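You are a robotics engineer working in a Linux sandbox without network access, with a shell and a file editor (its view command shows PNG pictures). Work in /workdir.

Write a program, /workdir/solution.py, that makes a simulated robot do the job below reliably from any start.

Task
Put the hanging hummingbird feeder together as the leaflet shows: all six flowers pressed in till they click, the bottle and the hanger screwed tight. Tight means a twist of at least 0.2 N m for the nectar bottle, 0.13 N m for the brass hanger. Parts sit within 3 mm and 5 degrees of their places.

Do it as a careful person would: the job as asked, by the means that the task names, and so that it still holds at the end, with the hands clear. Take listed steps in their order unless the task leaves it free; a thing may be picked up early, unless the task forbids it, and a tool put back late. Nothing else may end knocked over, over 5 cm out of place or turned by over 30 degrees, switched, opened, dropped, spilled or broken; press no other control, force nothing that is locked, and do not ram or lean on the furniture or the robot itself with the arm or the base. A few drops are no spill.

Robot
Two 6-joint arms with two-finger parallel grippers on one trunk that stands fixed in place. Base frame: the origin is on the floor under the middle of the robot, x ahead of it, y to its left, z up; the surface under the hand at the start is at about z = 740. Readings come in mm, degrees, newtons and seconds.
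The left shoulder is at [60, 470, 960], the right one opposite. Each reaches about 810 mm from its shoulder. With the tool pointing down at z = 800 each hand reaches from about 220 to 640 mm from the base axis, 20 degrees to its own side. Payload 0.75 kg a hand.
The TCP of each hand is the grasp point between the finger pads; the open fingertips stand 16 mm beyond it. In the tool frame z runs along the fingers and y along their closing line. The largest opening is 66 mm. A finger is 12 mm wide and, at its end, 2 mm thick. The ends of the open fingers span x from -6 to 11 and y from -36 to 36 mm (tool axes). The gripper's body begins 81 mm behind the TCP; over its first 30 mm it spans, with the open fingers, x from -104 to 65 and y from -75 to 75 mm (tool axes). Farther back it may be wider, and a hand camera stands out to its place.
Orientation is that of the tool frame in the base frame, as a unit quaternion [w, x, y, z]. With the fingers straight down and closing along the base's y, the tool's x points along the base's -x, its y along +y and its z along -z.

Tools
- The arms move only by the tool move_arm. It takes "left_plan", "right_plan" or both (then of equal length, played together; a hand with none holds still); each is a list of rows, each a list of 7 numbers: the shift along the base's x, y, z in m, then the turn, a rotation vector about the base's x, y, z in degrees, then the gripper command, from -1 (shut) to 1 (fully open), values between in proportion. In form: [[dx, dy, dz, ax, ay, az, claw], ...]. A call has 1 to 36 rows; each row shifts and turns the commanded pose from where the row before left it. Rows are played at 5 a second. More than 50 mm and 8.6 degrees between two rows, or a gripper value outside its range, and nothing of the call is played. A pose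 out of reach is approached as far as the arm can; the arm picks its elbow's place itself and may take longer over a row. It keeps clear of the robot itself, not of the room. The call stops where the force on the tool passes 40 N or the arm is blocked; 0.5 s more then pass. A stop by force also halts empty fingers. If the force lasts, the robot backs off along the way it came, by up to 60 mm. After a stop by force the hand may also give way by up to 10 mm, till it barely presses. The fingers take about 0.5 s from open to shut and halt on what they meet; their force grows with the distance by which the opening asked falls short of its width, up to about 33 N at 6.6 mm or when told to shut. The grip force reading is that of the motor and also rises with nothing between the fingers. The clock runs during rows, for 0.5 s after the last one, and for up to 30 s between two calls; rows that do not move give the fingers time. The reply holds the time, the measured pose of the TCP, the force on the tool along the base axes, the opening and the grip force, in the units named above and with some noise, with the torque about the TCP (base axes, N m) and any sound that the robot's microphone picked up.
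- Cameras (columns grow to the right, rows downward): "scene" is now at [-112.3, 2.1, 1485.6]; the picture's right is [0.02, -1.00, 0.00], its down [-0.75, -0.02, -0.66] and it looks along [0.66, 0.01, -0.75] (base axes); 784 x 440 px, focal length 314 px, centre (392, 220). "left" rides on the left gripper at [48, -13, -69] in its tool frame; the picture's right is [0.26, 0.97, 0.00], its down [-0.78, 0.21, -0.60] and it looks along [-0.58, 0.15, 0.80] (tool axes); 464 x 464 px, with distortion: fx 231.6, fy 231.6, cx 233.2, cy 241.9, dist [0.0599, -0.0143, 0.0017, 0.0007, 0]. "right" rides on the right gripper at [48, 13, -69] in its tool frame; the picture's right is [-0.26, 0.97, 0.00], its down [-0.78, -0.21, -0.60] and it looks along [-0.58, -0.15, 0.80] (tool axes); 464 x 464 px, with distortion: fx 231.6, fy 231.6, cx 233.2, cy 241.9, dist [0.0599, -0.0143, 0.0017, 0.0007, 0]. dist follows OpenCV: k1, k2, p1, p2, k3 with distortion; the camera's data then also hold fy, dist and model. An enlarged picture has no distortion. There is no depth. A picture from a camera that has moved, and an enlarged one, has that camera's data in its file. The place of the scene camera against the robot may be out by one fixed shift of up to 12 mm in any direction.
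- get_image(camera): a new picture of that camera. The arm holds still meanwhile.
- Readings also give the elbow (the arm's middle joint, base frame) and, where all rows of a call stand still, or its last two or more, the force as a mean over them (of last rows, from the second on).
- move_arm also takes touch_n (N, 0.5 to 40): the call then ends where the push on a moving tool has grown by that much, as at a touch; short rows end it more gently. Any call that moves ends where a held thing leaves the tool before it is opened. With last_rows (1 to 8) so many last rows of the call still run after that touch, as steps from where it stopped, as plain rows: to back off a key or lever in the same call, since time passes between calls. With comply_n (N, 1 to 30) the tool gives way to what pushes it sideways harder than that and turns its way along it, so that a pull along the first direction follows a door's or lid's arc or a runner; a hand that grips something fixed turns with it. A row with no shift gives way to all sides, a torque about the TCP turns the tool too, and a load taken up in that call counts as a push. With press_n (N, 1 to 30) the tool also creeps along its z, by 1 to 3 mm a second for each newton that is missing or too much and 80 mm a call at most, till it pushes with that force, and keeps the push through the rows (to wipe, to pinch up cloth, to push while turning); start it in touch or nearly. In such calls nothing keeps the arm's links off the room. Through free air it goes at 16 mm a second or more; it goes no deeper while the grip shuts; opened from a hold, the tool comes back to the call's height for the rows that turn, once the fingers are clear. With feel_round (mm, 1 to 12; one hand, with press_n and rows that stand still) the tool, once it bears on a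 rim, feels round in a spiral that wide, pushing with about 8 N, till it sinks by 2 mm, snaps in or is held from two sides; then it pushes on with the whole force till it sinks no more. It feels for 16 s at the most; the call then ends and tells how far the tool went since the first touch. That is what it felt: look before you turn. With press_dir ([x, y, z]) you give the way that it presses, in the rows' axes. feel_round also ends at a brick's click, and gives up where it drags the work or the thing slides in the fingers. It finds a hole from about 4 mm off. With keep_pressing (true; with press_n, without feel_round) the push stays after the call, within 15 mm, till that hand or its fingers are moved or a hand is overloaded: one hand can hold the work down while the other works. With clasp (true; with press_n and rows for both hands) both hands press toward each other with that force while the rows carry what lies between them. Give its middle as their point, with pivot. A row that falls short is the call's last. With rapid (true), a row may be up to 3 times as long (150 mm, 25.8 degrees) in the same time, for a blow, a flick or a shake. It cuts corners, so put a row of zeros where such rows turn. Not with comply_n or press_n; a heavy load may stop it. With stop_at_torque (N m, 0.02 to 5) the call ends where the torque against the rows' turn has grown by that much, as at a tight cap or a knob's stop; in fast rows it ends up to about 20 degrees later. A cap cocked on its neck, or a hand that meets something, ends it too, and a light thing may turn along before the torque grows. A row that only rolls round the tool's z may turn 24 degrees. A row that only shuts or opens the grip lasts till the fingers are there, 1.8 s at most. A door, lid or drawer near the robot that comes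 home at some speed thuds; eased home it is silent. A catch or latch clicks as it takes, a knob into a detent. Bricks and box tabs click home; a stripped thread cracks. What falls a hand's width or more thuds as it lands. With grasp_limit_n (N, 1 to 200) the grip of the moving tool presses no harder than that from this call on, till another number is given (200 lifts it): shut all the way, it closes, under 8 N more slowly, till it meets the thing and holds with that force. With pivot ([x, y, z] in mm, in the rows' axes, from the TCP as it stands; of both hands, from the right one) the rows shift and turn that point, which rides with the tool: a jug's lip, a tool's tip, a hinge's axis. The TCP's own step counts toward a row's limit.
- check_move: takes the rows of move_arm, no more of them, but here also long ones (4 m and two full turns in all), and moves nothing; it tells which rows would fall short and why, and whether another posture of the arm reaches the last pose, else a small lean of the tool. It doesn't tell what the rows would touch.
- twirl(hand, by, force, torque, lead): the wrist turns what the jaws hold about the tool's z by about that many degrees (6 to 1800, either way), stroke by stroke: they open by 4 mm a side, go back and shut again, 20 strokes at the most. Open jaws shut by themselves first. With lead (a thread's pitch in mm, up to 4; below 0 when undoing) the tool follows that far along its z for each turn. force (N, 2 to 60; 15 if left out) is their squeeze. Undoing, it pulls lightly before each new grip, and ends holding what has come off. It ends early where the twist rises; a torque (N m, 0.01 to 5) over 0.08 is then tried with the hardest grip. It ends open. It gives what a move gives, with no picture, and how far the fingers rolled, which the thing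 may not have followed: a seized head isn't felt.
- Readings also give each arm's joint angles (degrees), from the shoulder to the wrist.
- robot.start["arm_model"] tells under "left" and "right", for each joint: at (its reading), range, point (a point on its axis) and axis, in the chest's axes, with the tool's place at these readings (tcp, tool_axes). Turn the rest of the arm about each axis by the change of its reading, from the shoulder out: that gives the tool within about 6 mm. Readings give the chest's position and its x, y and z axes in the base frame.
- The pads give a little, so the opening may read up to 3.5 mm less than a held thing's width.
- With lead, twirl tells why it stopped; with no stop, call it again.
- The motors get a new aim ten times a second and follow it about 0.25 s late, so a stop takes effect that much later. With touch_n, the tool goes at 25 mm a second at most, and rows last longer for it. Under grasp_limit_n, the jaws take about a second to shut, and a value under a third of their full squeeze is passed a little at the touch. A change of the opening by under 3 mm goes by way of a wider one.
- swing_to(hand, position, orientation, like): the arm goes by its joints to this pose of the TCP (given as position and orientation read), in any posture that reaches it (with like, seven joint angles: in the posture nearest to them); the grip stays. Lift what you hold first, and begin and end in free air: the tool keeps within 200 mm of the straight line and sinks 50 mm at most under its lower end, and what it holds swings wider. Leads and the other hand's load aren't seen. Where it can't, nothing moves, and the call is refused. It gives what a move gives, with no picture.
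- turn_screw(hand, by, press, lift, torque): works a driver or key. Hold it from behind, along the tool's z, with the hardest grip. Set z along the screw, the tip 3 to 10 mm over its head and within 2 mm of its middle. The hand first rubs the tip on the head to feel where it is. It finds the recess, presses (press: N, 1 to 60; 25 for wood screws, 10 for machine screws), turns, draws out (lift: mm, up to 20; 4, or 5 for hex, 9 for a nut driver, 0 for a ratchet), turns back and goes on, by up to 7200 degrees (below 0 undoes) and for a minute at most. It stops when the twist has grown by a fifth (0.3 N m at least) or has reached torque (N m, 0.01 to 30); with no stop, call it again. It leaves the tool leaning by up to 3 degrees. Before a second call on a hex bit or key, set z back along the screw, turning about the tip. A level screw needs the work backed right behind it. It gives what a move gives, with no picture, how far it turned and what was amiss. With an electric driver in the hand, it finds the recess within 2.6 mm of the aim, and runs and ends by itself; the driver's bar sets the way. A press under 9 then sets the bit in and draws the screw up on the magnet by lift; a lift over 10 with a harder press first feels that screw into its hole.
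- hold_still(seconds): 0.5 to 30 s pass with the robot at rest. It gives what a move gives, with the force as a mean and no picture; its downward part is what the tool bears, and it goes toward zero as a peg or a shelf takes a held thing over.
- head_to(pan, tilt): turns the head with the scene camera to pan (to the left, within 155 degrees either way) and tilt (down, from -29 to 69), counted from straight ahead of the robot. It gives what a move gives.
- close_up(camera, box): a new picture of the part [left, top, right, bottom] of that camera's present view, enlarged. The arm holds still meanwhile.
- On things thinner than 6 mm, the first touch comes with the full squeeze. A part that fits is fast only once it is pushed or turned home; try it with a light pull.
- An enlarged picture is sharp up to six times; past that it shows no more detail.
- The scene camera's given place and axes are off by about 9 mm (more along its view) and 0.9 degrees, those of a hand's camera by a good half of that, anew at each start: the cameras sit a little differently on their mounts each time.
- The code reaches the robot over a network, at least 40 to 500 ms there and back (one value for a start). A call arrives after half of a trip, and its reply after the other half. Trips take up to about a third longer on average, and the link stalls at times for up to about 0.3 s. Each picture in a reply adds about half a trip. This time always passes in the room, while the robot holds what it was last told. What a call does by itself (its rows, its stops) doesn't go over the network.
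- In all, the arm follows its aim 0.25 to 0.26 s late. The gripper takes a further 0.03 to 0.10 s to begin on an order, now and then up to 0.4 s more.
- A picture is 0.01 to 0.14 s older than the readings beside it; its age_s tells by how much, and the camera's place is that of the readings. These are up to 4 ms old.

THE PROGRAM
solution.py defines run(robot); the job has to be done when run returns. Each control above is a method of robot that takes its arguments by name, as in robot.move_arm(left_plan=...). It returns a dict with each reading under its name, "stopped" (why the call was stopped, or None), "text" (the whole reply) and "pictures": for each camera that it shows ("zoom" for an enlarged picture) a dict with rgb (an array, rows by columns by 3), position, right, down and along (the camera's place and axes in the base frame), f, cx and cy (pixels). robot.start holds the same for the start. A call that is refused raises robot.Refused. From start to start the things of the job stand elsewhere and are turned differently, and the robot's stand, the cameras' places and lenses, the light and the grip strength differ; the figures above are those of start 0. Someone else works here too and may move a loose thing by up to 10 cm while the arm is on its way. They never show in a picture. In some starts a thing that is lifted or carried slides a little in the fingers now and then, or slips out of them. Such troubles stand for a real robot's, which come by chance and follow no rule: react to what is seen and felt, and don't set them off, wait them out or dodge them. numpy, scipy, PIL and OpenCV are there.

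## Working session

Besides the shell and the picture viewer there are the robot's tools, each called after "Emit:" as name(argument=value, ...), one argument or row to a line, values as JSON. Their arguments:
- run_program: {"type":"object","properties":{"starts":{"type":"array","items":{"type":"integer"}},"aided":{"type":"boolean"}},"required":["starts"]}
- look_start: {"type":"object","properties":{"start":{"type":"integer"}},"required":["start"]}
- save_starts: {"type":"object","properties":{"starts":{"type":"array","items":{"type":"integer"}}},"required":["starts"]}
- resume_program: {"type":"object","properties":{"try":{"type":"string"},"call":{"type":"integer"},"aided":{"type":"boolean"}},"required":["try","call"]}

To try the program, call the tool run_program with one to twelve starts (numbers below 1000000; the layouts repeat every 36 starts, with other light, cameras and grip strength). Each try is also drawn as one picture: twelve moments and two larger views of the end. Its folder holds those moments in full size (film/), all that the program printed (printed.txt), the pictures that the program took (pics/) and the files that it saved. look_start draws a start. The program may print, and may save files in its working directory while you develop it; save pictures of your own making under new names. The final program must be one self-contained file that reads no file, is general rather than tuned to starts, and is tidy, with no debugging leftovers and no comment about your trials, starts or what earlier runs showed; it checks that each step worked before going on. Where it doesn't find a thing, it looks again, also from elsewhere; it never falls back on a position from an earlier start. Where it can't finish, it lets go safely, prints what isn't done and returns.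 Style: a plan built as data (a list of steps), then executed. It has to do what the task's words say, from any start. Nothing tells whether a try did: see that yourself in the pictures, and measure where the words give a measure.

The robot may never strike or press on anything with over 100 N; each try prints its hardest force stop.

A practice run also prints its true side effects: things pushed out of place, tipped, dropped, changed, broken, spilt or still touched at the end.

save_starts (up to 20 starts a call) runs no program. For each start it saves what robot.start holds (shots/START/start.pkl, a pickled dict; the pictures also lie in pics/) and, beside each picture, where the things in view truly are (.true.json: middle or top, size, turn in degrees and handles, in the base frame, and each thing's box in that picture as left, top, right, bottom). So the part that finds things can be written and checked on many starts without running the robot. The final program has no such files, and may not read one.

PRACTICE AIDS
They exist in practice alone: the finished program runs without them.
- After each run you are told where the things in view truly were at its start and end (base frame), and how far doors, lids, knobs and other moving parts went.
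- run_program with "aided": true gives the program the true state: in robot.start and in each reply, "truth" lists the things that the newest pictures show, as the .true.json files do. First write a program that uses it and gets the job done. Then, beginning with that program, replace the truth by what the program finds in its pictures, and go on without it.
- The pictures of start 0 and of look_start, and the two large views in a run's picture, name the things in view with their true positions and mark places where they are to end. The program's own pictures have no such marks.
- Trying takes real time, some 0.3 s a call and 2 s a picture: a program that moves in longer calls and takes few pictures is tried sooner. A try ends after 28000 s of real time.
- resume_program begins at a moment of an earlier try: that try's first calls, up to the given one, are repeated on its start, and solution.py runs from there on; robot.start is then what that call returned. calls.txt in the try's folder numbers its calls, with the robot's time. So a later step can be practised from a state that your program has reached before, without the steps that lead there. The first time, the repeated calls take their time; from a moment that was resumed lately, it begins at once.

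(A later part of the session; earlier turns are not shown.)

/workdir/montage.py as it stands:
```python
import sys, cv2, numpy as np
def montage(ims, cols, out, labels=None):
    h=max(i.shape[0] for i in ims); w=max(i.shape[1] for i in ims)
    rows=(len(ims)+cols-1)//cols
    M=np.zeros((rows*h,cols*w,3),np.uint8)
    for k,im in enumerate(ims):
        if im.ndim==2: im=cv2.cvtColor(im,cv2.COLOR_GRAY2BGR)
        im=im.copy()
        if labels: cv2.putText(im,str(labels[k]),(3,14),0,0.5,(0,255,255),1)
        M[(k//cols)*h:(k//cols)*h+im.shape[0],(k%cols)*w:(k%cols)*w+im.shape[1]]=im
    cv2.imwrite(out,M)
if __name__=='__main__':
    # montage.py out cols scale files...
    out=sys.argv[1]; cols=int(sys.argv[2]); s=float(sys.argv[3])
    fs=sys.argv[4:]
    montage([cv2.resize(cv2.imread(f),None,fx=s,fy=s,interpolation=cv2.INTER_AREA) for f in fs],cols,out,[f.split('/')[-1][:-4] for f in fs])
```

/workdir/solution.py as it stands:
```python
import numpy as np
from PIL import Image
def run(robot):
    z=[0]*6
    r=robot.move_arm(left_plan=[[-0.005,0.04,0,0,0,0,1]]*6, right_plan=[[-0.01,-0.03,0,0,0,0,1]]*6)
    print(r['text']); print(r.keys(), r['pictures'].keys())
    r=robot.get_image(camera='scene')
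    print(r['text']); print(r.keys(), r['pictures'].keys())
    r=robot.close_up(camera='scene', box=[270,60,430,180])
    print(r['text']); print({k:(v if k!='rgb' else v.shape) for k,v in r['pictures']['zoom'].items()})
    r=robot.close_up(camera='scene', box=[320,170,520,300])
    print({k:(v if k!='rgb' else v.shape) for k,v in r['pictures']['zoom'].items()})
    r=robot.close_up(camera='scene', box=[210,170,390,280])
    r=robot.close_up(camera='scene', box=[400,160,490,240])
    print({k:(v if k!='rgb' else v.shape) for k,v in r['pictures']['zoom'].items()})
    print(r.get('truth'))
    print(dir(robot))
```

View /workdir/tmp/m.png

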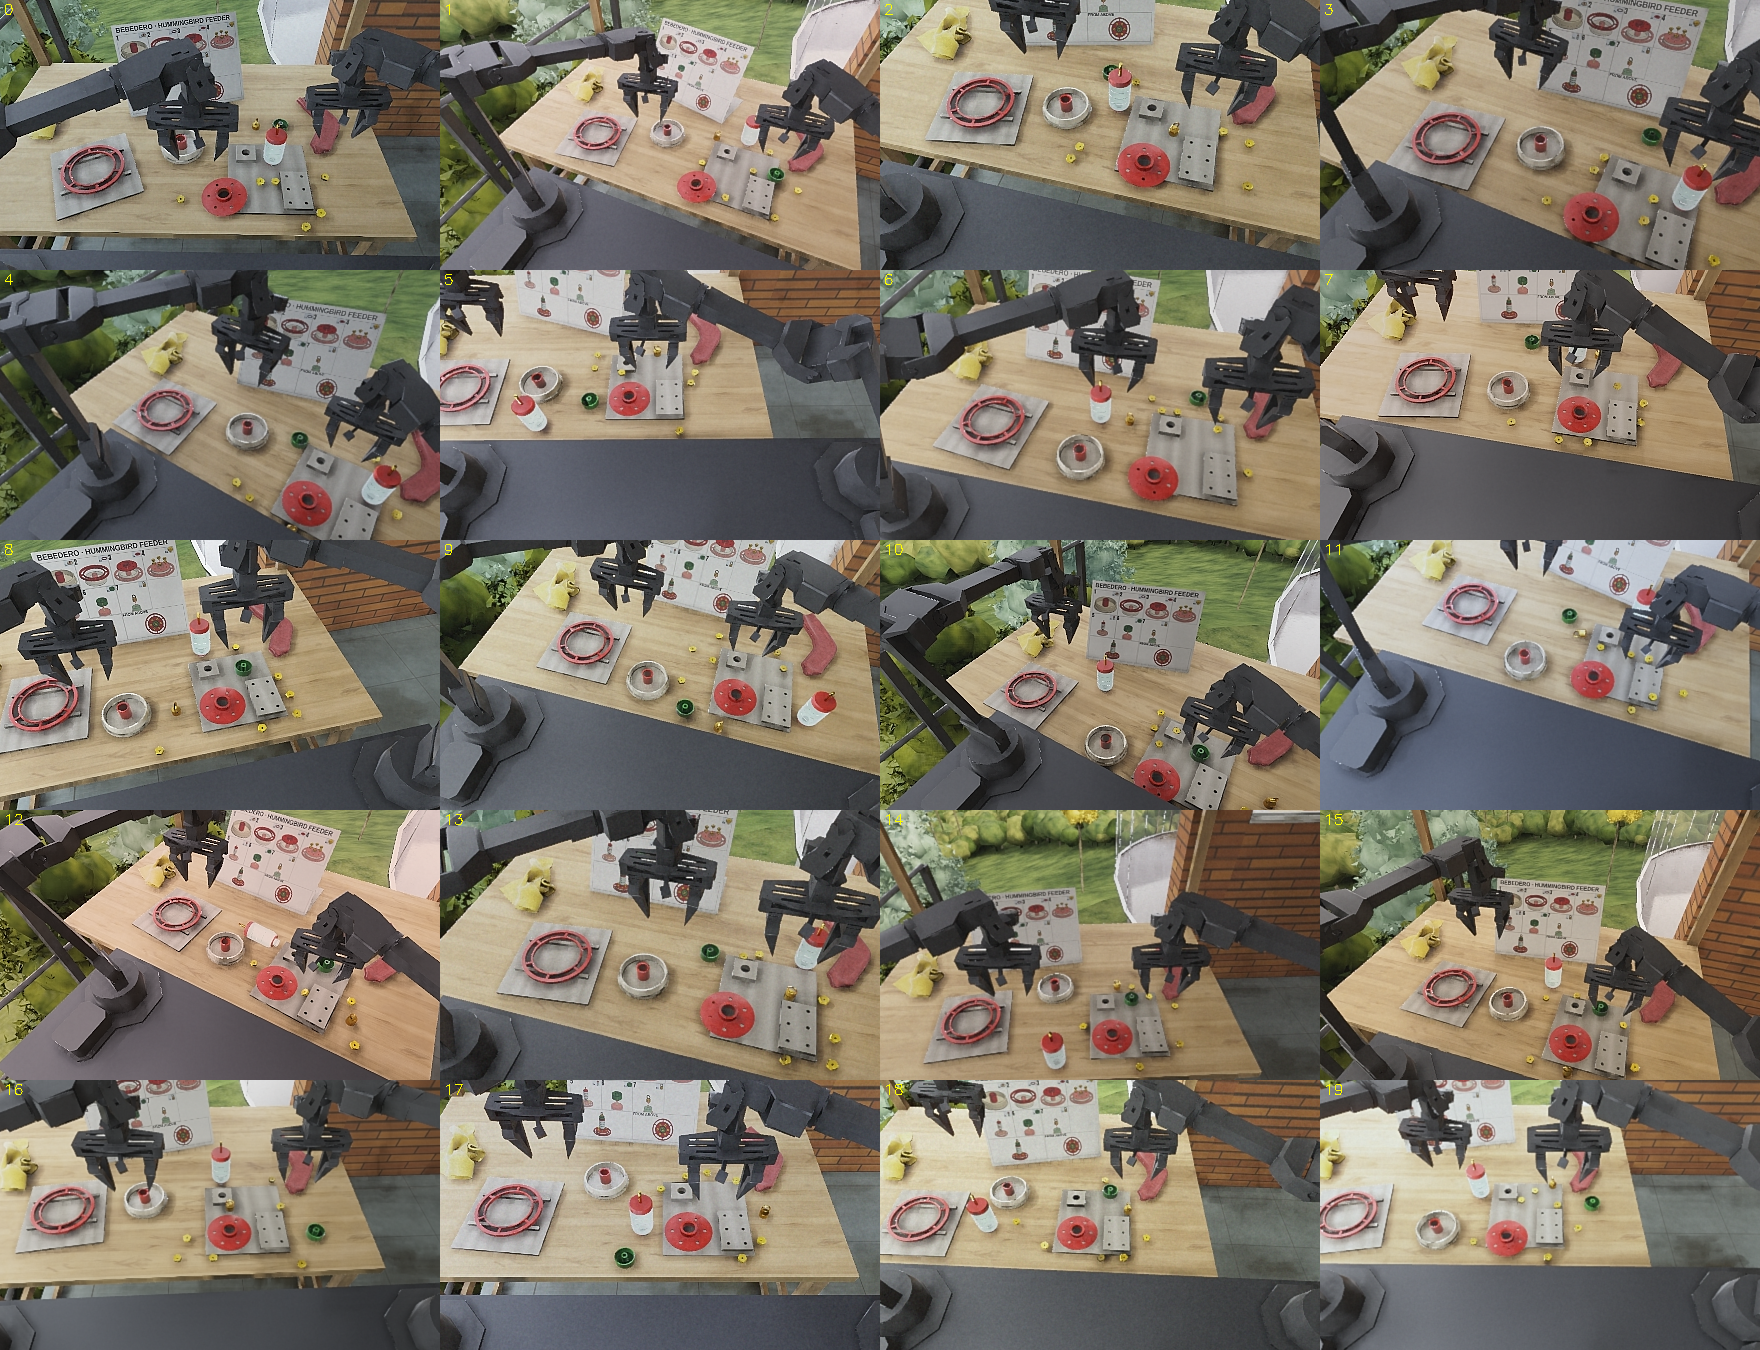

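```bash
cd /workdir; python3 - <<'EOF'
import pickle, cv2, json, numpy as np
for s in range(20):
    th={}
    for c in ['scene','left','right']:
        for t in json.load(open(f'shots/{s}/pics/000_{c}.true.json'))['things']:
            th[(t['name'],tuple(t.get('centre',t.get('top',[0,0,0]))))]=t
    odd=[t for t in th.values() if 'tilt' not in t]
    print(s, '; '.join(f"{k[0].split()[-1][:3] if 'board' not in k[0] else k[0][0]+'B'} {int(k[1][0])},{int(k[1][1])},{int(k[1][2])}"+(f" t{t['tilt']}" if t.get('tilt') else '')+(f" y{int(t['yaw'])}" if 'board' in k[0] else '') for k,t in sorted(th.items())), odd if s==4 else '')
EOF
```

```text
0 moa 673,-162,753; han 675,-80,761; bas 573,163,764; cov 384,26,757 t7; flo 288,-191,749; flo 331,-237,749; flo 368,146,749; flo 427,-122,758; flo 427,-78,758; flo 453,-271,749; bot 511,-120,830; rin 468,419,763; rB 460,-105,752 y-90 
1 moa 500,-118,762; han 610,116,761; bas 554,301,764; cov 361,119,758 t8; flo 340,-138,749; flo 346,19,758; flo 461,130,749; flo 468,-194,749; flo 486,-44,758; flo 605,-85,749; lB 444,551,749 y-83; bot 627,1,821; rin 444,551,763; rB 460,-5,752 y-90 
2 moa 659,202,753; han 478,-9,770; bas 492,288,764; cov 362,48,758; flo 332,226,749; flo 358,-199,749; flo 372,215,749; flo 487,-200,749; flo 510,-134,749; flo 636,123,749; lB 449,523,749 y-80; bot 534,150,821; rin 449,523,763; rB 460,-5,752 y-90 
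3 moa 590,33,753; han 532,-104,750 t111; bas 429,295,764; cov 290,101,758; flo 284,212,749; flo 294,-176,749; flo 321,-14,758; flo 386,-20,758; flo 415,138,749; flo 465,128,749; lea 763,209,873; lB 349,539,749 y-84; bot 407,-85,830; rin 349,539,763; rB 360,-5,752 y-90 
4 moa 486,143,753; han 211,50,761; bas 432,295,764; cov 304,45,758; flo 234,178,749; flo 241,-136,749; flo 255,232,749; flo 267,-182,749; flo 392,-162,749; flo 537,-72,749; bot 402,-91,830; rin 363,568,763; soc 594,-199,742; soc 595,-203,748; rB 360,-5,752 y-90 [{'name': 'red sock', 'centre': [595.0, -203.0, 748.0], 'corners': [[746.0, -191.0, 751.0], [718.0, -143.0, 756.0], [454.0, -167.0, 752.0], [467.0, -212.0, 751.0]], 'top_z': 761.0, 'own_corners': [[453.0, -171.0, 752.0], [589.0, -269.0, 748.0], [746.0, -191.0, 751.0], [718.0, -143.0, 756.0]], 'lies_open': 1.0, 'neck': [566.0, -199.0, 746.0], 'box': [118, 291, 213, 361]}, {'name': 'red sock', 'centre': [594.0, -199.0, 742.0], 'corners': [[747.0, -188.0, 743.0], [717.0, -136.0, 745.0], [454.0, -163.0, 744.0], [466.0, -209.0, 744.0]], 'top_z': 749.0, 'own_corners': [[452.0, -167.0, 744.0], [589.0, -266.0, 742.0], [747.0, -188.0, 743.0], [717.0, -136.0, 745.0]], 'lies_open': 1.0, 'neck': [566.0, -195.0, 741.0], 'box': [160, 301, 216, 347]}]
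5 moa 353,219,753; han 546,10,770; bas 418,384,764; cov 362,96,758; flo 245,-56,749; flo 418,-98,749; flo 455,125,758; flo 460,-114,749; flo 482,218,749; flo 540,215,749; lB 402,635,749 y-89; bot 268,360,821; rin 402,635,763; rB 418,46,752 y-90 
6 moa 624,-116,753; han 490,77,761; bas 335,188,764; cov 313,-12,758; flo 377,-252,749; flo 501,-174,758; flo 545,-11,749; flo 550,-57,749; flo 555,-182,749; flo 589,24,749; bot 480,164,821; rin 399,470,763; rB 410,-105,752 y-90 
7 moa 624,193,753; han 608,-41,761; bas 403,221,764; cov 354,-5,758; flo 253,40,749; flo 261,-39,749; flo 287,184,749; flo 358,-183,748 t47; flo 426,-192,749; flo 472,-108,758; lB 387,484,749 y-80; bot 575,31,821; rin 387,484,763; rB 410,-55,752 y-90 
8 moa 518,-246,762; han 416,-25,761; bas 432,111,764; cov 404,-155,758; flo 297,33,749; flo 302,-240,749; flo 326,-346,749; flo 393,-351,749; flo 467,-340,749; flo 618,-248,749; lB 517,333,749 y-91; bot 628,-137,821; rin 517,333,763; rB 460,-205,752 y-90 
9 moa 272,34,753; han 240,-73,761; bas 338,168,764; cov 354,-105,758; flo 364,66,749; flo 470,-14,749; flo 492,-239,758; flo 498,58,749; flo 562,-219,749; flo 580,-18,749; lB 422,409,749 y-90; bot 333,-313,821; rin 422,409,763; rB 410,-155,752 y-90 
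10 moa 398,22,762; han 353,-186,761; bas 285,280,764; cov 260,99,758; flo 294,-134,749; flo 364,138,758; flo 418,178,749; flo 437,110,758; flo 490,183,749; flo 519,95,749; lB 345,631,749 y-89; bot 498,409,821; rin 345,631,763; soc 595,-153,748; soc 595,-149,742; rB 360,45,752 y-90 
11 moa 537,156,753; han 477,105,750 t111; bas 321,236,764; cov 322,24,758; flo 254,-103,749; flo 308,-151,760; flo 355,-237,749; flo 432,28,758; flo 435,-67,758; flo 438,-123,758; lB 475,488,749 y-92; bot 587,-61,821; rin 475,488,763; rB 410,-55,752 y-90 
12 moa 487,13,762; han 335,-111,761; bas 397,337,764; cov 353,127,758; flo 264,-137,749; flo 355,33,757 t47; flo 385,222,749; flo 395,-95,749; flo 491,-56,758; flo 582,67,749; lB 453,581,749 y-96; bot 501,264,769 t90; rin 453,581,763; rB 394,56,752 y-94 
13 moa 528,60,753; han 438,-157,770; bas 404,212,764; cov 348,-16,758; flo 263,-156,749; flo 278,-255,749; flo 346,-263,749; flo 449,-240,749; flo 529,-30,758; flo 556,-72,749; bot 556,-190,821; rin 401,454,763; rB 410,-105,752 y-90 
14 moa 549,-133,762; han 623,-88,761; bas 621,143,764; cov 404,-55,758; flo 294,-127,749; flo 365,-261,749; flo 442,37,749; flo 514,-281,749; flo 555,-196,758; flo 613,-142,749; lB 480,405,749 y-83; bot 321,114,821; rin 480,405,763; rB 460,-105,752 y-90 
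15 moa 504,27,762; han 258,82,761; bas 436,331,764; cov 354,95,758; flo 256,-40,749; flo 262,193,749; flo 328,-97,749; flo 456,-52,758; flo 498,215,749; flo 534,112,758; lB 438,555,749 y-91; bot 571,211,821; rin 438,555,763; soc 645,-153,748; soc 645,-149,742; rB 410,45,752 y-90 
16 moa 392,-307,753; han 494,-62,770; bas 540,202,764; cov 404,-55,758; flo 287,-245,749; flo 316,-5,749; flo 319,93,749; flo 385,68,749; flo 487,-218,758; flo 612,-210,749; bot 623,-40,821; rin 503,444,763; soc 694,-299,742; soc 695,-303,748; rB 460,-105,752 y-90 
17 moa 319,112,753; han 466,-270,761; bas 591,186,764; cov 404,-55,758; flo 316,-188,749; flo 370,-246,749; flo 554,20,749; flo 580,-204,758; flo 606,-55,749; flo 621,-121,749; lB 471,444,749 y-96; bot 410,69,821; rin 471,444,763; rB 460,-105,752 y-90 
18 moa 525,-5,762; han 447,-65,770; bas 509,345,764; cov 354,95,758; flo 263,17,749; flo 267,-52,749; flo 298,190,749; flo 341,-123,749; flo 384,295,749; flo 586,15,749; lea 782,258,873; lB 378,604,749 y-90; bot 359,375,821; rin 378,604,763; soc 645,-153,748; rB 410,45,752 y-90 
19 moa 449,-172,753; han 525,-42,770; bas 338,319,764; cov 312,102,758; flo 243,-24,749; flo 294,202,749; flo 347,-119,749; flo 432,-56,758; flo 450,63,758; flo 491,19,758; bot 487,201,821; rin 388,618,763; rB 410,45,752 y-90 
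```

```bash
cd /workdir; mkdir -p exp; cat > exp/base.py <<'EOF'
import numpy as np, cv2, pickle
from scipy.spatial.transform import Rotation as Rot
R0=np.diag([-1.,1,-1])
def rv(v): return Rot.from_rotvec(np.asarray(v,float),degrees=True).as_matrix()
def tovec(R): return Rot.from_matrix(R).as_rotvec(degrees=True)
def quat(q): return Rot.from_quat([q[1],q[2],q[3],q[0]]).as_matrix()
def toolR(yaw,tilt=0): return rv([0,0,yaw])@rv([0,-tilt,0])@R0
class X:
    def __init__(s,robot):
        s.robot=robot; s.r=dict(robot.start); s.log=[]
        s.cmd={h:s.pose(h) for h in('left','right')}
        s.grip={'left':1,'right':1}
    def pose(s,h): return np.array(s.r[h+'_position'],float),quat(s.r[h+'_orientation'])
    def call(s,name,**k):
        r=getattr(s.robot,name)(**k)
        s.r.update({a:b for a,b in r.items()})
        return r
    def go(s,h,p,R=None,grip=None,step=35,**k):
        p0,Ra=s.cmd[h]; p=np.array(p,float)
        if R is None: R=Ra
        if grip is not None: s.grip[h]=grip
        w=tovec(R@Ra.T)
        n=int(max(1,np.ceil(np.linalg.norm(p-p0)/step),np.ceil(np.linalg.norm(w)/8)))
        row=[*((p-p0)/n/1000),*(w/n),s.grip[h]]
        while n>0:
            m=min(n,34); n-=m
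            r=s.call('move_arm',**{h+'_plan':[[float(x) for x in row]]*m},**k)
            if r['stopped']: print('STOP',r['stopped'])
        s.cmd[h]=(p,R)
        return r
    def show(s,h,tag=''):
        p,R=s.pose(h); print(tag,h,np.round(p,1),'err',np.round(p-s.cmd[h][0],1),np.round(tovec(R@s.cmd[h][1].T),1),'F',s.r[h+'_force'],'T',s.r[h+'_ft_torque'],'op',s.r[h+'_opening'],s.r[h+'_grasp_force'],'q',s.r[h+'_joint angles'])
    def pic(s,cam,box=None,tag=''):
        r=s.call('get_image',camera=cam) if box is None else s.call('close_up',camera=cam,box=[float(b) for b in box])
        p=list(r['pictures'].values())[0]
        s.log.append(dict(tag=tag,cam=cam,pic=p,state={a:b for a,b in s.r.items() if a not in('pictures','text')},cmd=dict(s.cmd)))
        return p
    def zoom_at(s,view,P,z=6,tag=''):
        d=np.array(P,float)-view['position']; w=d@view['along']
        u=view['cx']+view['f']*(d@view['right'])/w; v=view['cy']+view['f']*(d@view['down'])/w
        a,b=392/z,220/z
        u=np.clip(u,a,784-a); v=np.clip(v,b,440-b)
        return s.pic('scene',[u-a,v-b,u+a,v+b],tag)
    def save(s): pickle.dump(dict(log=s.log,start={a:b for a,b in s.robot.start.items() if a!='pictures'}),open('log.pkl','wb'))
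EOF
cat > exp/e1.py <<'EOF'
def run(robot):
    x=X(robot)
    x.go('left',[250,560,1080],toolR(0)); x.show('left')
    x.go('right',[300,-450,1080],toolR(0)); x.show('right')
    r=x.call('head_to',pan=10,tilt=45); print(r['text'][:200])
    v=x.pic('scene')
    T={t['name']:t for t in x.r['truth']}
    print([ (t['name'],t['centre'],t.get('size'),t.get('yaw'),t.get('tilt')) for t in x.r['truth']])
    for n in['feeder basin','perch ring','feeder cover','nectar bottle','ant moat','brass hanger']:
        x.zoom_at(v,T[n]['centre'],6 if n!='perch ring' else 4,n)
    for t in x.r['truth']:
        if t['name']=='feeder flower' and t['tilt']: x.zoom_at(v,t['centre'])
    for d in ([0,70,60],[0,-70,60],[-40,0,-60]):
        x.zoom_at(v,np.array([790,260,880])+d,6)
    for yaw in (0,90,160):
        x.go('right',[300,-100,1080],toolR(yaw)); x.show('right')
        x.zoom_at(v,[300,-100,1180],2.2)
    x.go('right',[300,-100,1080],toolR(40));x.show('right')
    for i in range(3):
        x.go('right',[300,-100,1080]); x.show('right','zero')
    for i in range(8):
        x.go('right',[300+i+1,-100,1080]); x.show('right','x+1')
    for i in range(8):
        x.go('right',[308-i-1,-100,1080]); x.show('right','x-1')
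    for i in range(8):
        x.go('right',[300,-100,1080+i+1]); x.show('right','z+1')
    for i in range(8):
        x.go('right',[300,-100,1088-i-1]); x.show('right','z-1')
    x.save()
EOF
cat exp/base.py exp/e1.py > solution.py
```

```text
(no output)
```

Emit:
run_program(
  starts=[12],
  aided=true,
)

```text
start 12: the program ran to its end; ended at 50 s after 56 calls; force stops 0; side effects: none; picture: runs/003_start12/film.png
truly, at the start (base frame, mm): feeder basin middle [397.0, 337.0, 764.0], turned 88.0 degrees; perch ring middle [453.0, 581.0, 763.0], turned -96.0 degrees; feeder cover middle [353.0, 127.0, 758.0], turned -180.0 degrees; ant moat middle [487.0, 13.0, 762.0], turned 109.0 degrees; feeder flower middle [395.0, -95.0, 749.0], turned -139.0 degrees; feeder flower middle [582.0, 67.0, 749.0], turned -122.0 degrees; feeder flower middle [355.0, 33.0, 757.0], turned 22.0 degrees; feeder flower middle [264.0, -137.0, 749.0], turned 107.0 degrees; feeder flower middle [491.0, -56.0, 758.0], turned -38.0 degrees; feeder flower middle [385.0, 222.0, 749.0], turned 117.0 degrees; nectar bottle middle [501.0, 264.0, 769.0], turned 173.0 degrees; brass hanger middle [335.0, -111.0, 761.0], turned 56.0 degrees; right feeder parts board middle [394.0, 56.0, 752.0], turned -94.0 degrees; left feeder parts board middle [453.0, 581.0, 749.0], turned -96.0 degrees
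truly, at the end (base frame, mm): feeder basin middle [397.0, 337.0, 764.0], turned 88.0 degrees; perch ring middle [453.0, 581.0, 763.0], turned -96.0 degrees; feeder cover middle [353.0, 127.0, 758.0], turned -180.0 degrees; ant moat middle [487.0, 13.0, 762.0], turned 109.0 degrees; feeder flower middle [395.0, -95.0, 749.0], turned -139.0 degrees; feeder flower middle [582.0, 67.0, 749.0], turned -122.0 degrees; feeder flower middle [355.0, 33.0, 757.0], turned 22.0 degrees; feeder flower middle [264.0, -137.0, 749.0], turned 107.0 degrees; feeder flower middle [491.0, -56.0, 758.0], turned -38.0 degrees; feeder flower middle [385.0, 222.0, 749.0], turned 117.0 degrees; nectar bottle middle [501.0, 264.0, 769.0], turned 173.0 degrees; brass hanger middle [335.0, -111.0, 761.0], turned 56.0 degrees; right feeder parts board middle [394.0, 56.0, 752.0], turned -94.0 degrees; left feeder parts board middle [453.0, 581.0, 749.0], turned -96.0 degrees
2 1077.6] err [ 3.5  3.8 -4.4] [-0.6  1.6  0.1] F [0.3, 0.4, -1.0] T [0.11, -0.05, -0.01] op 66.0 0.0 q [56.5, 19.4, 0.0, 60.2, 1.1, 101.8, 16.5]
z+1 right [ 303.4  -96.2 1077.9] err [ 3.4  3.8 -5.1] [-0.6  1.6  0.1] F [0.5, -0.4, -1.3] T [0.09, -0.05, 0.02] op 66.0 0.0 q [56.5, 19.4, 0.0, 60.1, 1.1, 101.8, 16.5]
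z+1 right [ 302.8  -96.6 1078.6] err [ 2.8  3.4 -5.4] [-0.6  1.7  0.1] F [-0.6, -1.4, -0.8] T [0.07, -0.03, 0.04] op 66.0 0.0 q [56.5, 19.4, 0.0, 60.0, 1.1, 102.1, 16.5]
z+1 right [ 302.8  -96.7 1080.6] err [ 2.8  3.3 -4.4] [-0.6  1.6  0.1] F [-0.6, -0.2, -1.7] T [0.12, -0.03, 0.01] op 66.0 0.0 q [56.5, 19.4, 0.0, 59.7, 1.1, 102.4, 16.5]
z+1 right [ 302.7  -97.1 1082.2] err [ 2.7  2.9 -3.8] [-0.6  1.6  0.1] F [-1.1, -1.0, -3.1] T [0.07, -0.04, -0.04] op 66.0 0.0 q [56.5, 19.3, 0.0, 59.4, 1.1, 102.7, 16.5]
z+1 right [ 302.6  -97.1 1083.8] err [ 2.6  2.9 -3.2] [-0.5  1.5  0.1] F [-0.7, -0.5, -2.0] T [0.12, -0.05, 0.04] op 66.0 0.0 q [56.5, 19.3, 0.0, 59.1, 1.1, 102.9, 16.5]
z+1 right [ 302.4  -97.2 1086.4] err [ 2.4  2.8 -1.6] [-0.4  1.4  0.1] F [-0.6, -1.4, -1.9] T [0.12, -0.05, 0.01] op 66.0 0.1 q [56.5, 19.3, 0.0, 58.7, 1.1, 103.2, 16.6]
z-1 right [ 302.4  -97.1 1086.7] err [ 2.4  2.9 -0.3] [-0.4  1.4  0.1] F [0.3, -0.1, -0.7] T [0.04, 0.0, -0.02] op 66.0 0.0 q [56.5, 19.3, 0.0, 58.6, 1.1, 103.2, 16.6]
z-1 right [ 302.5  -96.9 1086.8] err [2.5 3.1 0.8] [-0.3  1.5  0.1] F [2.6, 3.3, 2.0] T [-0.08, 0.04, -0.04] op 66.0 0.0 q [56.5, 19.3, 0.0, 58.6, 1.1, 103.2, 16.6]
z-1 right [ 302.4  -96.9 1084.8] err [ 2.4  3.1 -0.2] [-0.4  1.4  0.1] F [2.8, 3.2, 1.9] T [-0.07, 0.05, -0.01] op 66.0 0.0 q [56.5, 19.3, 0.0, 59.0, 1.1, 102.9, 16.6]
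z-1 right [ 302.5  -96.6 1083.7] err [ 2.5  3.4 -0.3] [-0.4  1.4  0.1] F [1.6, 2.7, 2.3] T [-0.07, 0.06, 0.0] op 66.0 0.1 q [56.5, 19.3, 0.0, 59.2, 1.1, 102.7, 16.6]
z-1 right [ 302.7  -96.2 1083.5] err [2.7 3.8 0.5] [-0.3  1.5  0.1] F [2.7, 4.0, 2.0] T [-0.09, 0.06, -0.01] op 66.0 0.1 q [56.5, 19.3, 0.0, 59.3, 1.1, 102.5, 16.6]
z-1 right [ 302.6  -96.4 1080. ] err [ 2.6  3.6 -2. ] [-0.5  1.5  0.1] F [2.8, 4.3, 2.0] T [-0.05, 0.06, 0.01] op 66.0 0.0 q [56.5, 19.3, 0.0, 59.9, 1.1, 102.1, 16.6]
z-1 right [ 302.9  -96.6 1077.9] err [ 2.9  3.4 -3.1] [-0.6  1.6  0.1] F [2.5, 5.1, 1.9] T [-0.07, 0.05, -0.02] op 66.0 0.1 q [56.5, 19.2, 0.0, 60.4, 1.1, 101.8, 16.6]
z-1 right [ 302.7  -96.9 1076.2] err [ 2.7  3.1 -3.8] [-0.6  1.7  0.1] F [3.6, 4.2, 2.4] T [-0.07, 0.07, 0.02] op 66.0 0.0 q [56.5, 19.2, 0.0, 60.8, 1.1, 101.5, 16.6]
```

```bash
cd /workdir; R=runs/003_start12; ls $R $R/pics | tr '\n' ' '; grep -v "^\[" $R/printed.txt | sed -n '1,2p;9,40p' | cut -c1-200; grep "^\[" $R/printed.txt | tail -1; python3 - <<'EOF'
import cv2,glob
from montage import montage
fs=sorted(glob.glob('runs/003_start12/pics/*zoom.png'))
ims=[cv2.imread(f) for f in fs]
montage([i[:,170:610] for i in ims[:7] if i is not ims[1]],3,'tmp/m.png')
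montage(ims[7:10]+[ims[1]],2,'tmp/m2.png')
montage([i[:,140:640] for i in ims[10:13]],3,'tmp/m3.png')
EOF
```

```text
runs/003_start12: calls.txt film film.png log.pkl pics printed.txt solution.py  runs/003_start12/pics: 000_left.json 000_left.png 000_right.json 000_right.png 000_scene.json 000_scene.png 005_scene.json 005_scene.png 006_zoom.json 006_zoom.png 007_zoom.json 007_zoom.png 008_zoom.json 008_zoom.png 009_zoom.json 009_zoom.png 010_zoom.json 010_zoom.png 011_zoom.json 011_zoom.png 012_zoom.json 012_zoom.png 013_zoom.json 013_zoom.png 014_zoom.json 014_zoom.png 015_zoom.json 015_zoom.png 017_zoom.json 017_zoom.png 020_zoom.json 020_zoom.png 022_zoom.json 022_zoom.png  left [ 253.7  561.5 1080.1] err [3.7 1.5 0.1] [-0.6  0.   0.1] F [3.1, 0.9, 2.5] T [0.04, -0.1, -0.02] op 66.0 0.0 q [-25.8, -27.1, 0.0, 112.2, 0.6, 95.2, -25.7]
 right [ 301.9 -447.9 1086.7] err [1.9 2.1 6.7] [ 1.1  1.  -0.1] F [1.0, -0.7, -2.9] T [0.02, -0.11, -0.05] op 66.0 0.1 q [4.3, -21.2, 0.0, 106.4, 1.2, 95.7, 4.4]
left_grasp_force: 0.1
 right [ 300.1 -102.5 1088.7] err [ 0.1 -2.5  8.7] [ 0.9 -0.2 -0.1] F [-2.3, -3.3, -2.2] T [0.03, -0.01, -0.01] op 66.0 0.1 q [56.7, 16.3, 0.0, 62.7, 0.4, 100.2, 56.8]
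 right [ 299.4  -98.6 1087.6] err [-0.6  1.4  7.6] [ 0.1  1.7 -0.5] F [-2.4, -3.7, -3.2] T [0.07, -0.03, -0.04] op 66.0 0.1 q [56.5, 18.5, 0.0, 59.7, 1.5, 102.8, -32.7]
 right [ 301.3  -99.4 1088.6] err [1.3 0.6 8.6] [-1.7  1.5 -0.6] F [-1.0, -2.1, -1.9] T [0.06, -0.02, -0.01] op 66.0 0.1 q [56.8, 19.8, 0.0, 57.5, 0.3, 105.0, -102.5]
 right [ 303.4  -95.1 1075.7] err [ 3.4  4.9 -4.3] [-0.8  1.8  0.2] F [3.0, 3.9, 1.4] T [0.0, 0.07, 0.02] op 66.0 0.1 q [56.5, 19.8, 0.0, 60.1, 1.1, 101.9, 16.4]
zero right [ 303.4  -95.2 1075.8] err [ 3.4  4.8 -4.2] [-0.8  1.8  0.2] F [2.5, 1.9, -0.1] T [-0.05, 0.03, 0.0] op 66.0 0.2 q [56.5, 19.7, 0.0, 60.1, 1.1, 101.9, 16.5]
zero right [ 303.4  -95.2 1076. ] err [ 3.4  4.8 -4. ] [-0.8  1.8  0.2] F [2.1, 2.1, 0.7] T [-0.01, 0.06, 0.02] op 66.0 0.1 q [56.5, 19.7, 0.0, 60.1, 1.1, 101.9, 16.5]
zero right [ 303.3  -95.2 1076.1] err [ 3.3  4.8 -3.9] [-0.8  1.8  0.2] F [2.5, 2.4, 1.2] T [0.0, 0.02, 0.02] op 66.0 0.1 q [56.5, 19.7, 0.0, 60.1, 1.1, 101.9, 16.5]
x+1 right [ 303.3  -95.3 1076.2] err [ 2.3  4.7 -3.8] [-0.7  1.7  0.2] F [3.3, 4.2, 1.6] T [-0.04, 0.07, 0.01] op 66.0 0.1 q [56.5, 19.7, 0.0, 60.1, 1.1, 101.9, 16.5]
x+1 right [ 303.1  -95.4 1076.3] err [ 1.1  4.6 -3.7] [-0.7  1.7  0.2] F [0.8, 2.7, 0.7] T [0.0, 0.04, -0.01] op 66.0 0.0 q [56.5, 19.6, 0.0, 60.1, 1.1, 101.9, 16.5]
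x+1 right [ 303.3  -95.6 1076.5] err [ 0.3  4.4 -3.5] [-0.7  1.7  0.2] F [1.0, 2.1, 0.8] T [-0.07, 0.07, 0.01] op 66.0 0.0 q [56.5, 19.6, 0.0, 60.1, 1.1, 101.9, 16.5]
x+1 right [ 303.6  -95.8 1076.6] err [-0.4  4.2 -3.4] [-0.7  1.8  0.1] F [1.3, 2.0, -0.1] T [-0.06, 0.03, -0.01] op 66.0 0.1 q [56.4, 19.6, 0.0, 60.1, 1.1, 101.8, 16.5]
x+1 right [ 304.8  -96.6 1076.6] err [-0.2  3.4 -3.4] [-0.6  1.7 -0. ] F [-0.1, -0.9, -2.2] T [0.02, 0.02, 0.0] op 66.0 0.0 q [56.3, 19.6, 0.0, 60.1, 1.1, 101.8, 16.4]
x+1 right [ 306.   -95.8 1079.7] err [ 0.   4.2 -0.3] [-0.1  1.4 -0. ] F [-0.8, -1.6, -2.4] T [0.07, 0.0, -0.01] op 66.0 0.0 q [56.2, 19.5, 0.0, 59.6, 1.1, 101.9, 16.3]
x+1 right [ 307.   -96.6 1080. ] err [0.  3.4 0. ] [-0.1  1.4 -0. ] F [-1.6, -2.1, -1.6] T [0.08, -0.03, 0.0] op 66.0 0.0 q [56.0, 19.5, 0.0, 59.5, 1.1, 101.9, 16.2]
x+1 right [ 307.6  -96.9 1080.3] err [-0.4  3.1  0.3] [-0.1  1.4 -0. ] F [-2.4, -1.6, -1.6] T [0.06, -0.02, -0.01] op 66.0 0.1 q [55.9, 19.5, 0.0, 59.5, 1.1, 101.9, 16.1]
x-1 right [ 308.4  -96.6 1081.4] err [1.4 3.4 1.4] [-0.   1.3 -0. ] F [-0.4, 0.0, -1.1] T [0.05, -0.03, 0.0] op 66.0 0.1 q [55.9, 19.5, 0.0, 59.3, 1.1, 101.9, 16.1]
x-1 right [ 308.4  -96.6 1081.4] err [2.4 3.4 1.4] [ 0.   1.2 -0. ] F [0.6, 0.3, 0.1] T [0.01, 0.02, 0.0] op 66.0 0.0 q [55.9, 19.5, 0.0, 59.3, 1.1, 101.9, 16.1]
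x-1 right [ 308.2  -96.6 1081.4] err [3.2 3.4 1.4] [ 0.   1.2 -0. ] F [2.0, 3.2, 1.9] T [-0.01, 0.03, -0.01] op 66.0 0.1 q [55.9, 19.5, 0.0, 59.3, 1.1, 101.9, 16.1]
x-1 right [ 307.1  -96.7 1080.4] err [3.1 3.3 0.4] [-0.1  1.3  0.1] F [2.2, 3.1, 2.2] T [-0.01, 0.08, 0.01] op 66.0 0.1 q [56.0, 19.5, 0.0, 59.5, 1.1, 101.9, 16.1]
x-1 right [ 306.   -96.3 1079.4] err [ 3.   3.7 -0.6] [-0.3  1.5  0.1] F [3.1, 3.0, 3.0] T [-0.07, 0.06, 0.01] op 66.0 0.0 q [56.1, 19.5, 0.0, 59.7, 1.1, 101.9, 16.3]
x-1 right [ 305.8  -96.3 1079.3] err [ 3.8  3.7 -0.7] [-0.3  1.5  0.1] F [2.9, 2.5, 1.4] T [-0.09, 0.03, 0.03] op 66.0 0.1 q [56.2, 19.5, 0.0, 59.7, 1.1, 101.9, 16.3]
x-1 right [ 304.9  -96.1 1078.2] err [ 3.9  3.9 -1.8] [-0.4  1.5  0.1] F [1.4, 3.3, 1.8] T [-0.08, 0.07, 0.0] op 66.0 0.1 q [56.3, 19.5, 0.0, 60.0, 1.1, 101.8, 16.4]
x-1 right [ 303.7  -96.  1077.4] err [ 3.7  4.  -2.6] [-0.5  1.5  0.1] F [4.1, 5.1, 1.9] T [-0.06, 0.06, 0.07] op 66.0 0.1 q [56.4, 19.5, 0.0, 60.1, 1.1, 101.8, 16.5]
z+1 right [ 303.6  -96.  1077.5] err [ 3.6  4.  -3.5] [-0.5  1.5  0.1] F [1.4, 2.2, 1.7] T [0.04, 0.0, -0.03] op 66.0 0.0 q [56.5, 19.4, 0.0, 60.1, 1.1, 101.7, 16.5]
z+1 right [ 303.5  -96.2 1077.6] err [ 3.5  3.8 -4.4] [-0.6  1.6  0.1] F [0.3, 0.4, -1.0] T [0.11, -0.05, -0.01] op 66.0 0.0 q [56.5, 19.4, 0.0, 60.2, 1.1, 101.8, 16.5]
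z+1 right [ 303.4  -96.2 1077.9] err [ 3.4  3.8 -5.1] [-0.6  1.6  0.1] F [0.5, -0.4, -1.3] T [0.09, -0.05, 0.02] op 66.0 0.0 q [56.5, 19.4, 0.0, 60.1, 1.1, 101.8, 16.5]
z+1 right [ 302.8  -96.6 1078.6] err [ 2.8  3.4 -5.4] [-0.6  1.7  0.1] F [-0.6, -1.4, -0.8] T [0.07, -0.03, 0.04] op 66.0 0.0 q [56.5, 19.4, 0.0, 60.0, 1.1, 102.1, 16.5]
z+1 right [ 302.8  -96.7 1080.6] err [ 2.8  3.3 -4.4] [-0.6  1.6  0.1] F [-0.6, -0.2, -1.7] T [0.12, -0.03, 0.01] op 66.0 0.0 q [56.5, 19.4, 0.0, 59.7, 1.1, 102.4, 16.5]
z+1 right [ 302.7  -97.1 1082.2] err [ 2.7  2.9 -3.8] [-0.6  1.6  0.1] F [-1.1, -1.0, -3.1] T [0.07, -0.04, -0.04] op 66.0 0.0 q [56.5, 19.3, 0.0, 59.4, 1.1, 102.7, 16.5]
z+1 right [ 302.6  -97.1 1083.8] err [ 2.6  2.9 -3.2] [-0.5  1.5  0.1] F [-0.7, -0.5, -2.0] T [0.12, -0.05, 0.04] op 66.0 0.0 q [56.5, 19.3, 0.0, 59.1, 1.1, 102.9, 16.5]
z+1 right [ 302.4  -97.2 1086.4] err [ 2.4  2.8 -1.6] [-0.4  1.4  0.1] F [-0.6, -1.4, -1.9] T [0.12, -0.05, 0.01] op 66.0 0.1 q [56.5, 19.3, 0.0, 58.7, 1.1, 103.2, 16.6]
[('feeder basin', [397.0, 337.0, 764.0], [134.0, 134.0, 48.0], 88.0, 0), ('perch ring', [453.0, 581.0, 763.0], [184.0, 184.0, 9.0], -96.0, 0), ('feeder cover', [353.0, 127.0, 758.0], [126.0, 126.0, 18.0], -180.0, 0), ('ant moat', [487.0, 13.0, 762.0], [52.0, 52.0, 26.0], 109.0, 0), ('feeder flower', [395.0, -95.0, 749.0], [23.0, 22.0, 18.0], -139.0, 0), ('feeder flower', [582.0, 67.0, 749.0], [23.0, 22.0, 18.0], -122.0, 0), ('feeder flower', [355.0, 33.0, 757.0], [23.0, 22.0, 18.0], 22.0, 47), ('feeder flower', [264.0, -137.0, 749.0], [23.0, 22.0, 18.0], 107.0, 0), ('feeder flower', [491.0, -56.0, 758.0], [23.0, 22.0, 18.0], -38.0, 0), ('feeder flower', [385.0, 222.0, 749.0], [23.0, 22.0, 18.0], 117.0, 0), ('nectar bottle', [501.0, 264.0, 769.0], [58.0, 58.0, 162.0], 173.0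, 90), ('brass hanger', [335.0, -111.0, 761.0], [26.0, 26.0, 41.0], 56.0, 0), ('left feeder parts board', [453.0, 581.0, 749.0], [240.0, 260.0, 19.0], -96.0, 0)]
```

View /workdir/tmp/m.png

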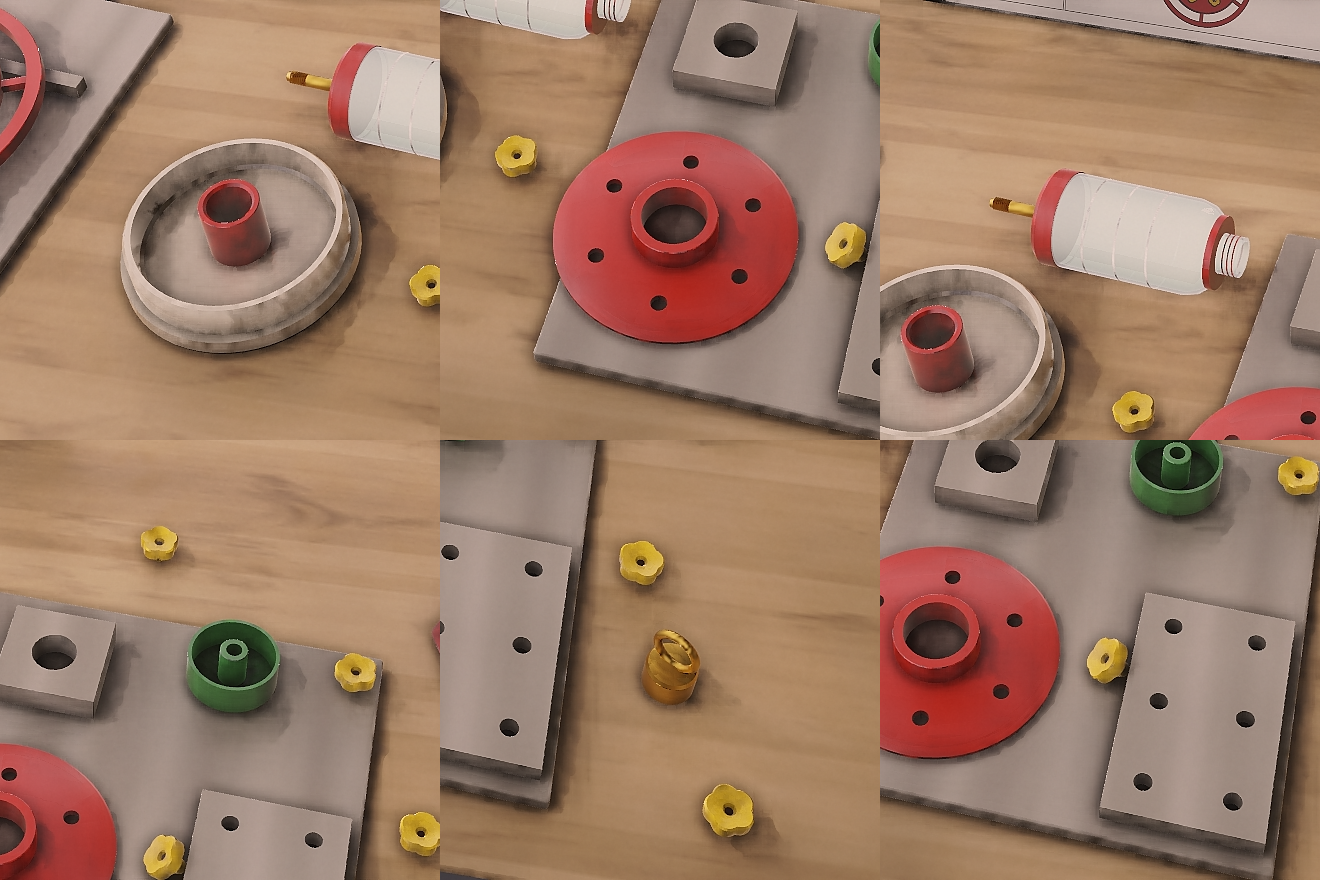

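View /workdir/tmp/m2.png

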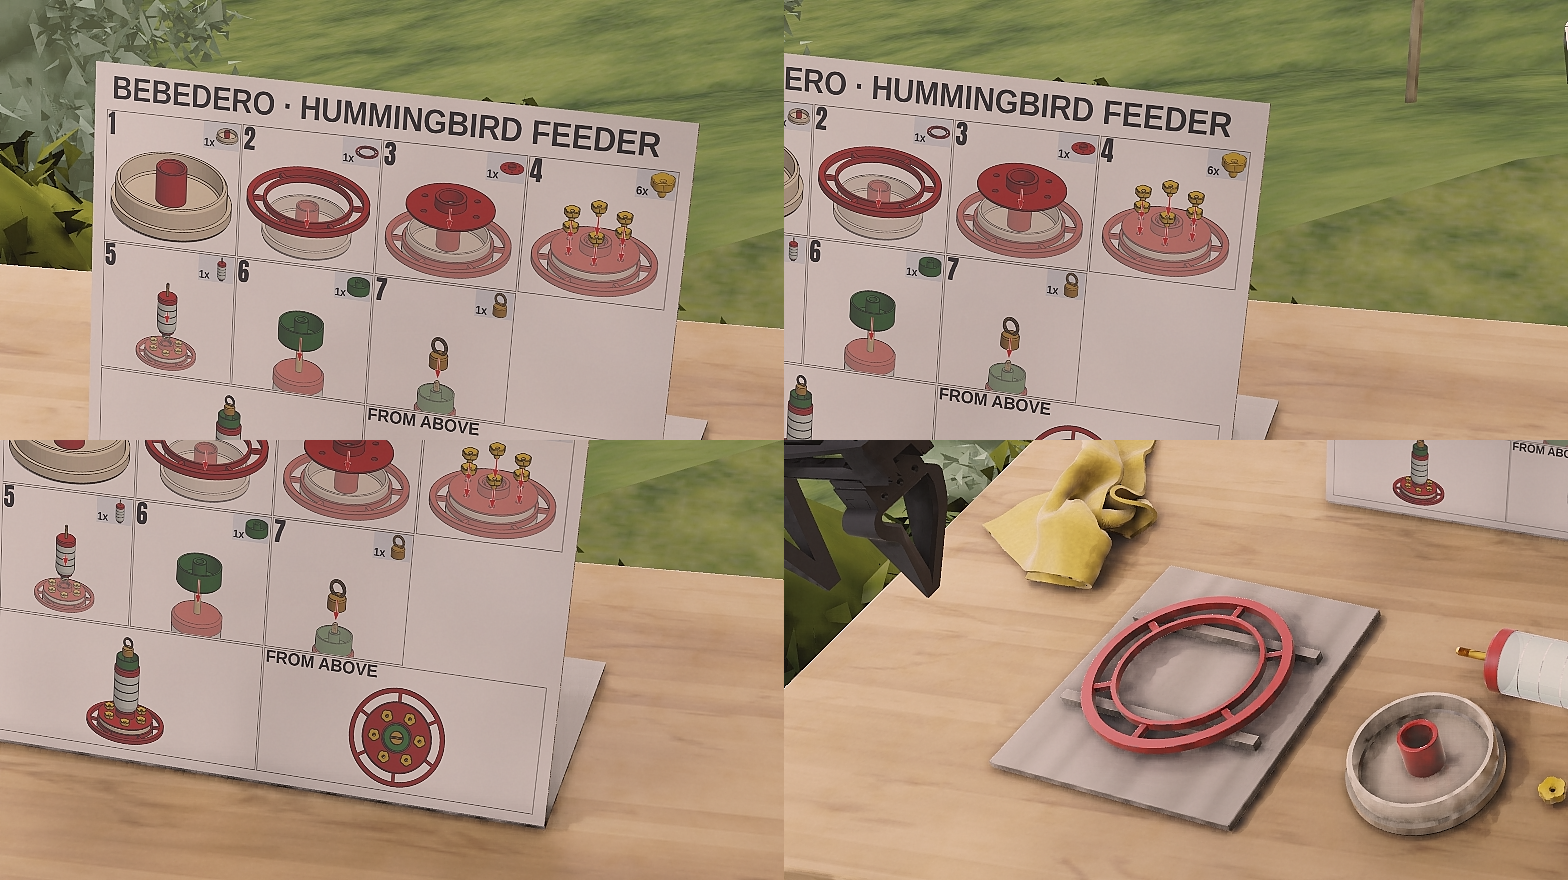

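View /workdir/tmp/m3.png

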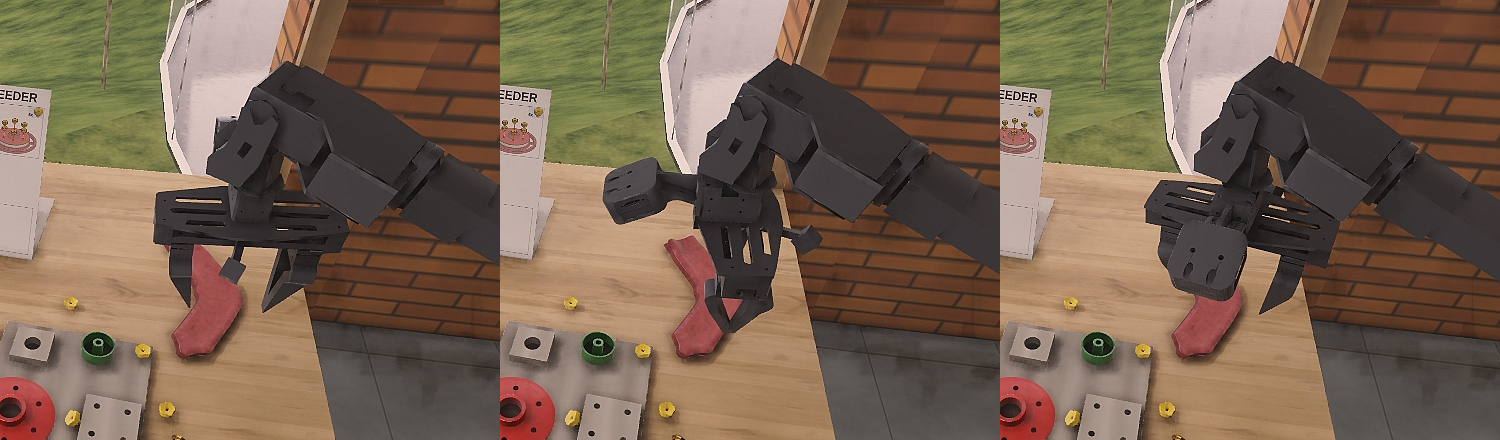

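```bash
cd /workdir; cat > exp/e2.py <<'EOF'
def run(robot):
    x=X(robot)
    x.go('left',[250,560,1080],toolR(0))
    x.go('right',[300,-450,1080],toolR(0))
    r=x.call('head_to',pan=-5,tilt=52)
    v=x.pic('scene')
    T={t['name']:t for t in x.r['truth']}
    B=np.array(T['right feeder parts board']['centre'])
    x.zoom_at(v,B,4,'board')
    rng=np.random.default_rng(1)
    C=B+[-40,-10,0]
    def look(h,yaw,tilt,z,off):
        R=toolR(yaw,tilt)
        d=R@np.array([-0.15,0,1.]); cam=C+off-d*(z+60-750)/-d[2]
        p=cam-R@np.array([48,0,-69.])
        x.go(h,p,R)
        x.pic(h,tag='cal')
    x.go('right',[400,-150,1000],toolR(0))
    for yaw,tilt,z in[(0,0,950),(0,0,900),(0,0,1000),(45,0,930),(90,0,930),(135,0,930),(180,0,930),(205,0,930),(180,0,930),(135,0,930),(90,0,930),(45,0,930),(0,0,930),(-45,0,930),(-90,0,930),(-45,0,930),(45,0,930),(45,15,930),(45,30,930),(45,15,930),(45,0,930),(45,-10,930),(45,0,930),(135,15,930),(-45,15,930),(0,0,930)]:
        look('right',yaw,tilt,z,np.zeros(3))
    for off in([60,0,0],[-80,0,0],[0,70,0],[0,-90,0],[-80,-90,0]):
        look('right',30,0,960,np.array(off))
    x.go('right',[300,-450,1080],toolR(0))
    x.go('left',[300,50,1080],toolR(-60))
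    for yaw,tilt,z,off in[(-60,0,960,[-30,90,0]),(-60,15,940,[-30,50,0]),(-60,30,930,[0,0,0]),(-60,15,940,[-30,50,0]),(-60,0,960,[-30,90,0]),(-20,0,960,[-60,90,0]),(-110,0,960,[-30,70,0]),(-160,0,960,[-60,40,0]),(-60,0,960,[-80,70,0])]:
        look('left',yaw,tilt,z,np.array(off))
    x.save()
EOF
cat exp/base.py exp/e2.py > solution.py
```

```text
(no output)
```

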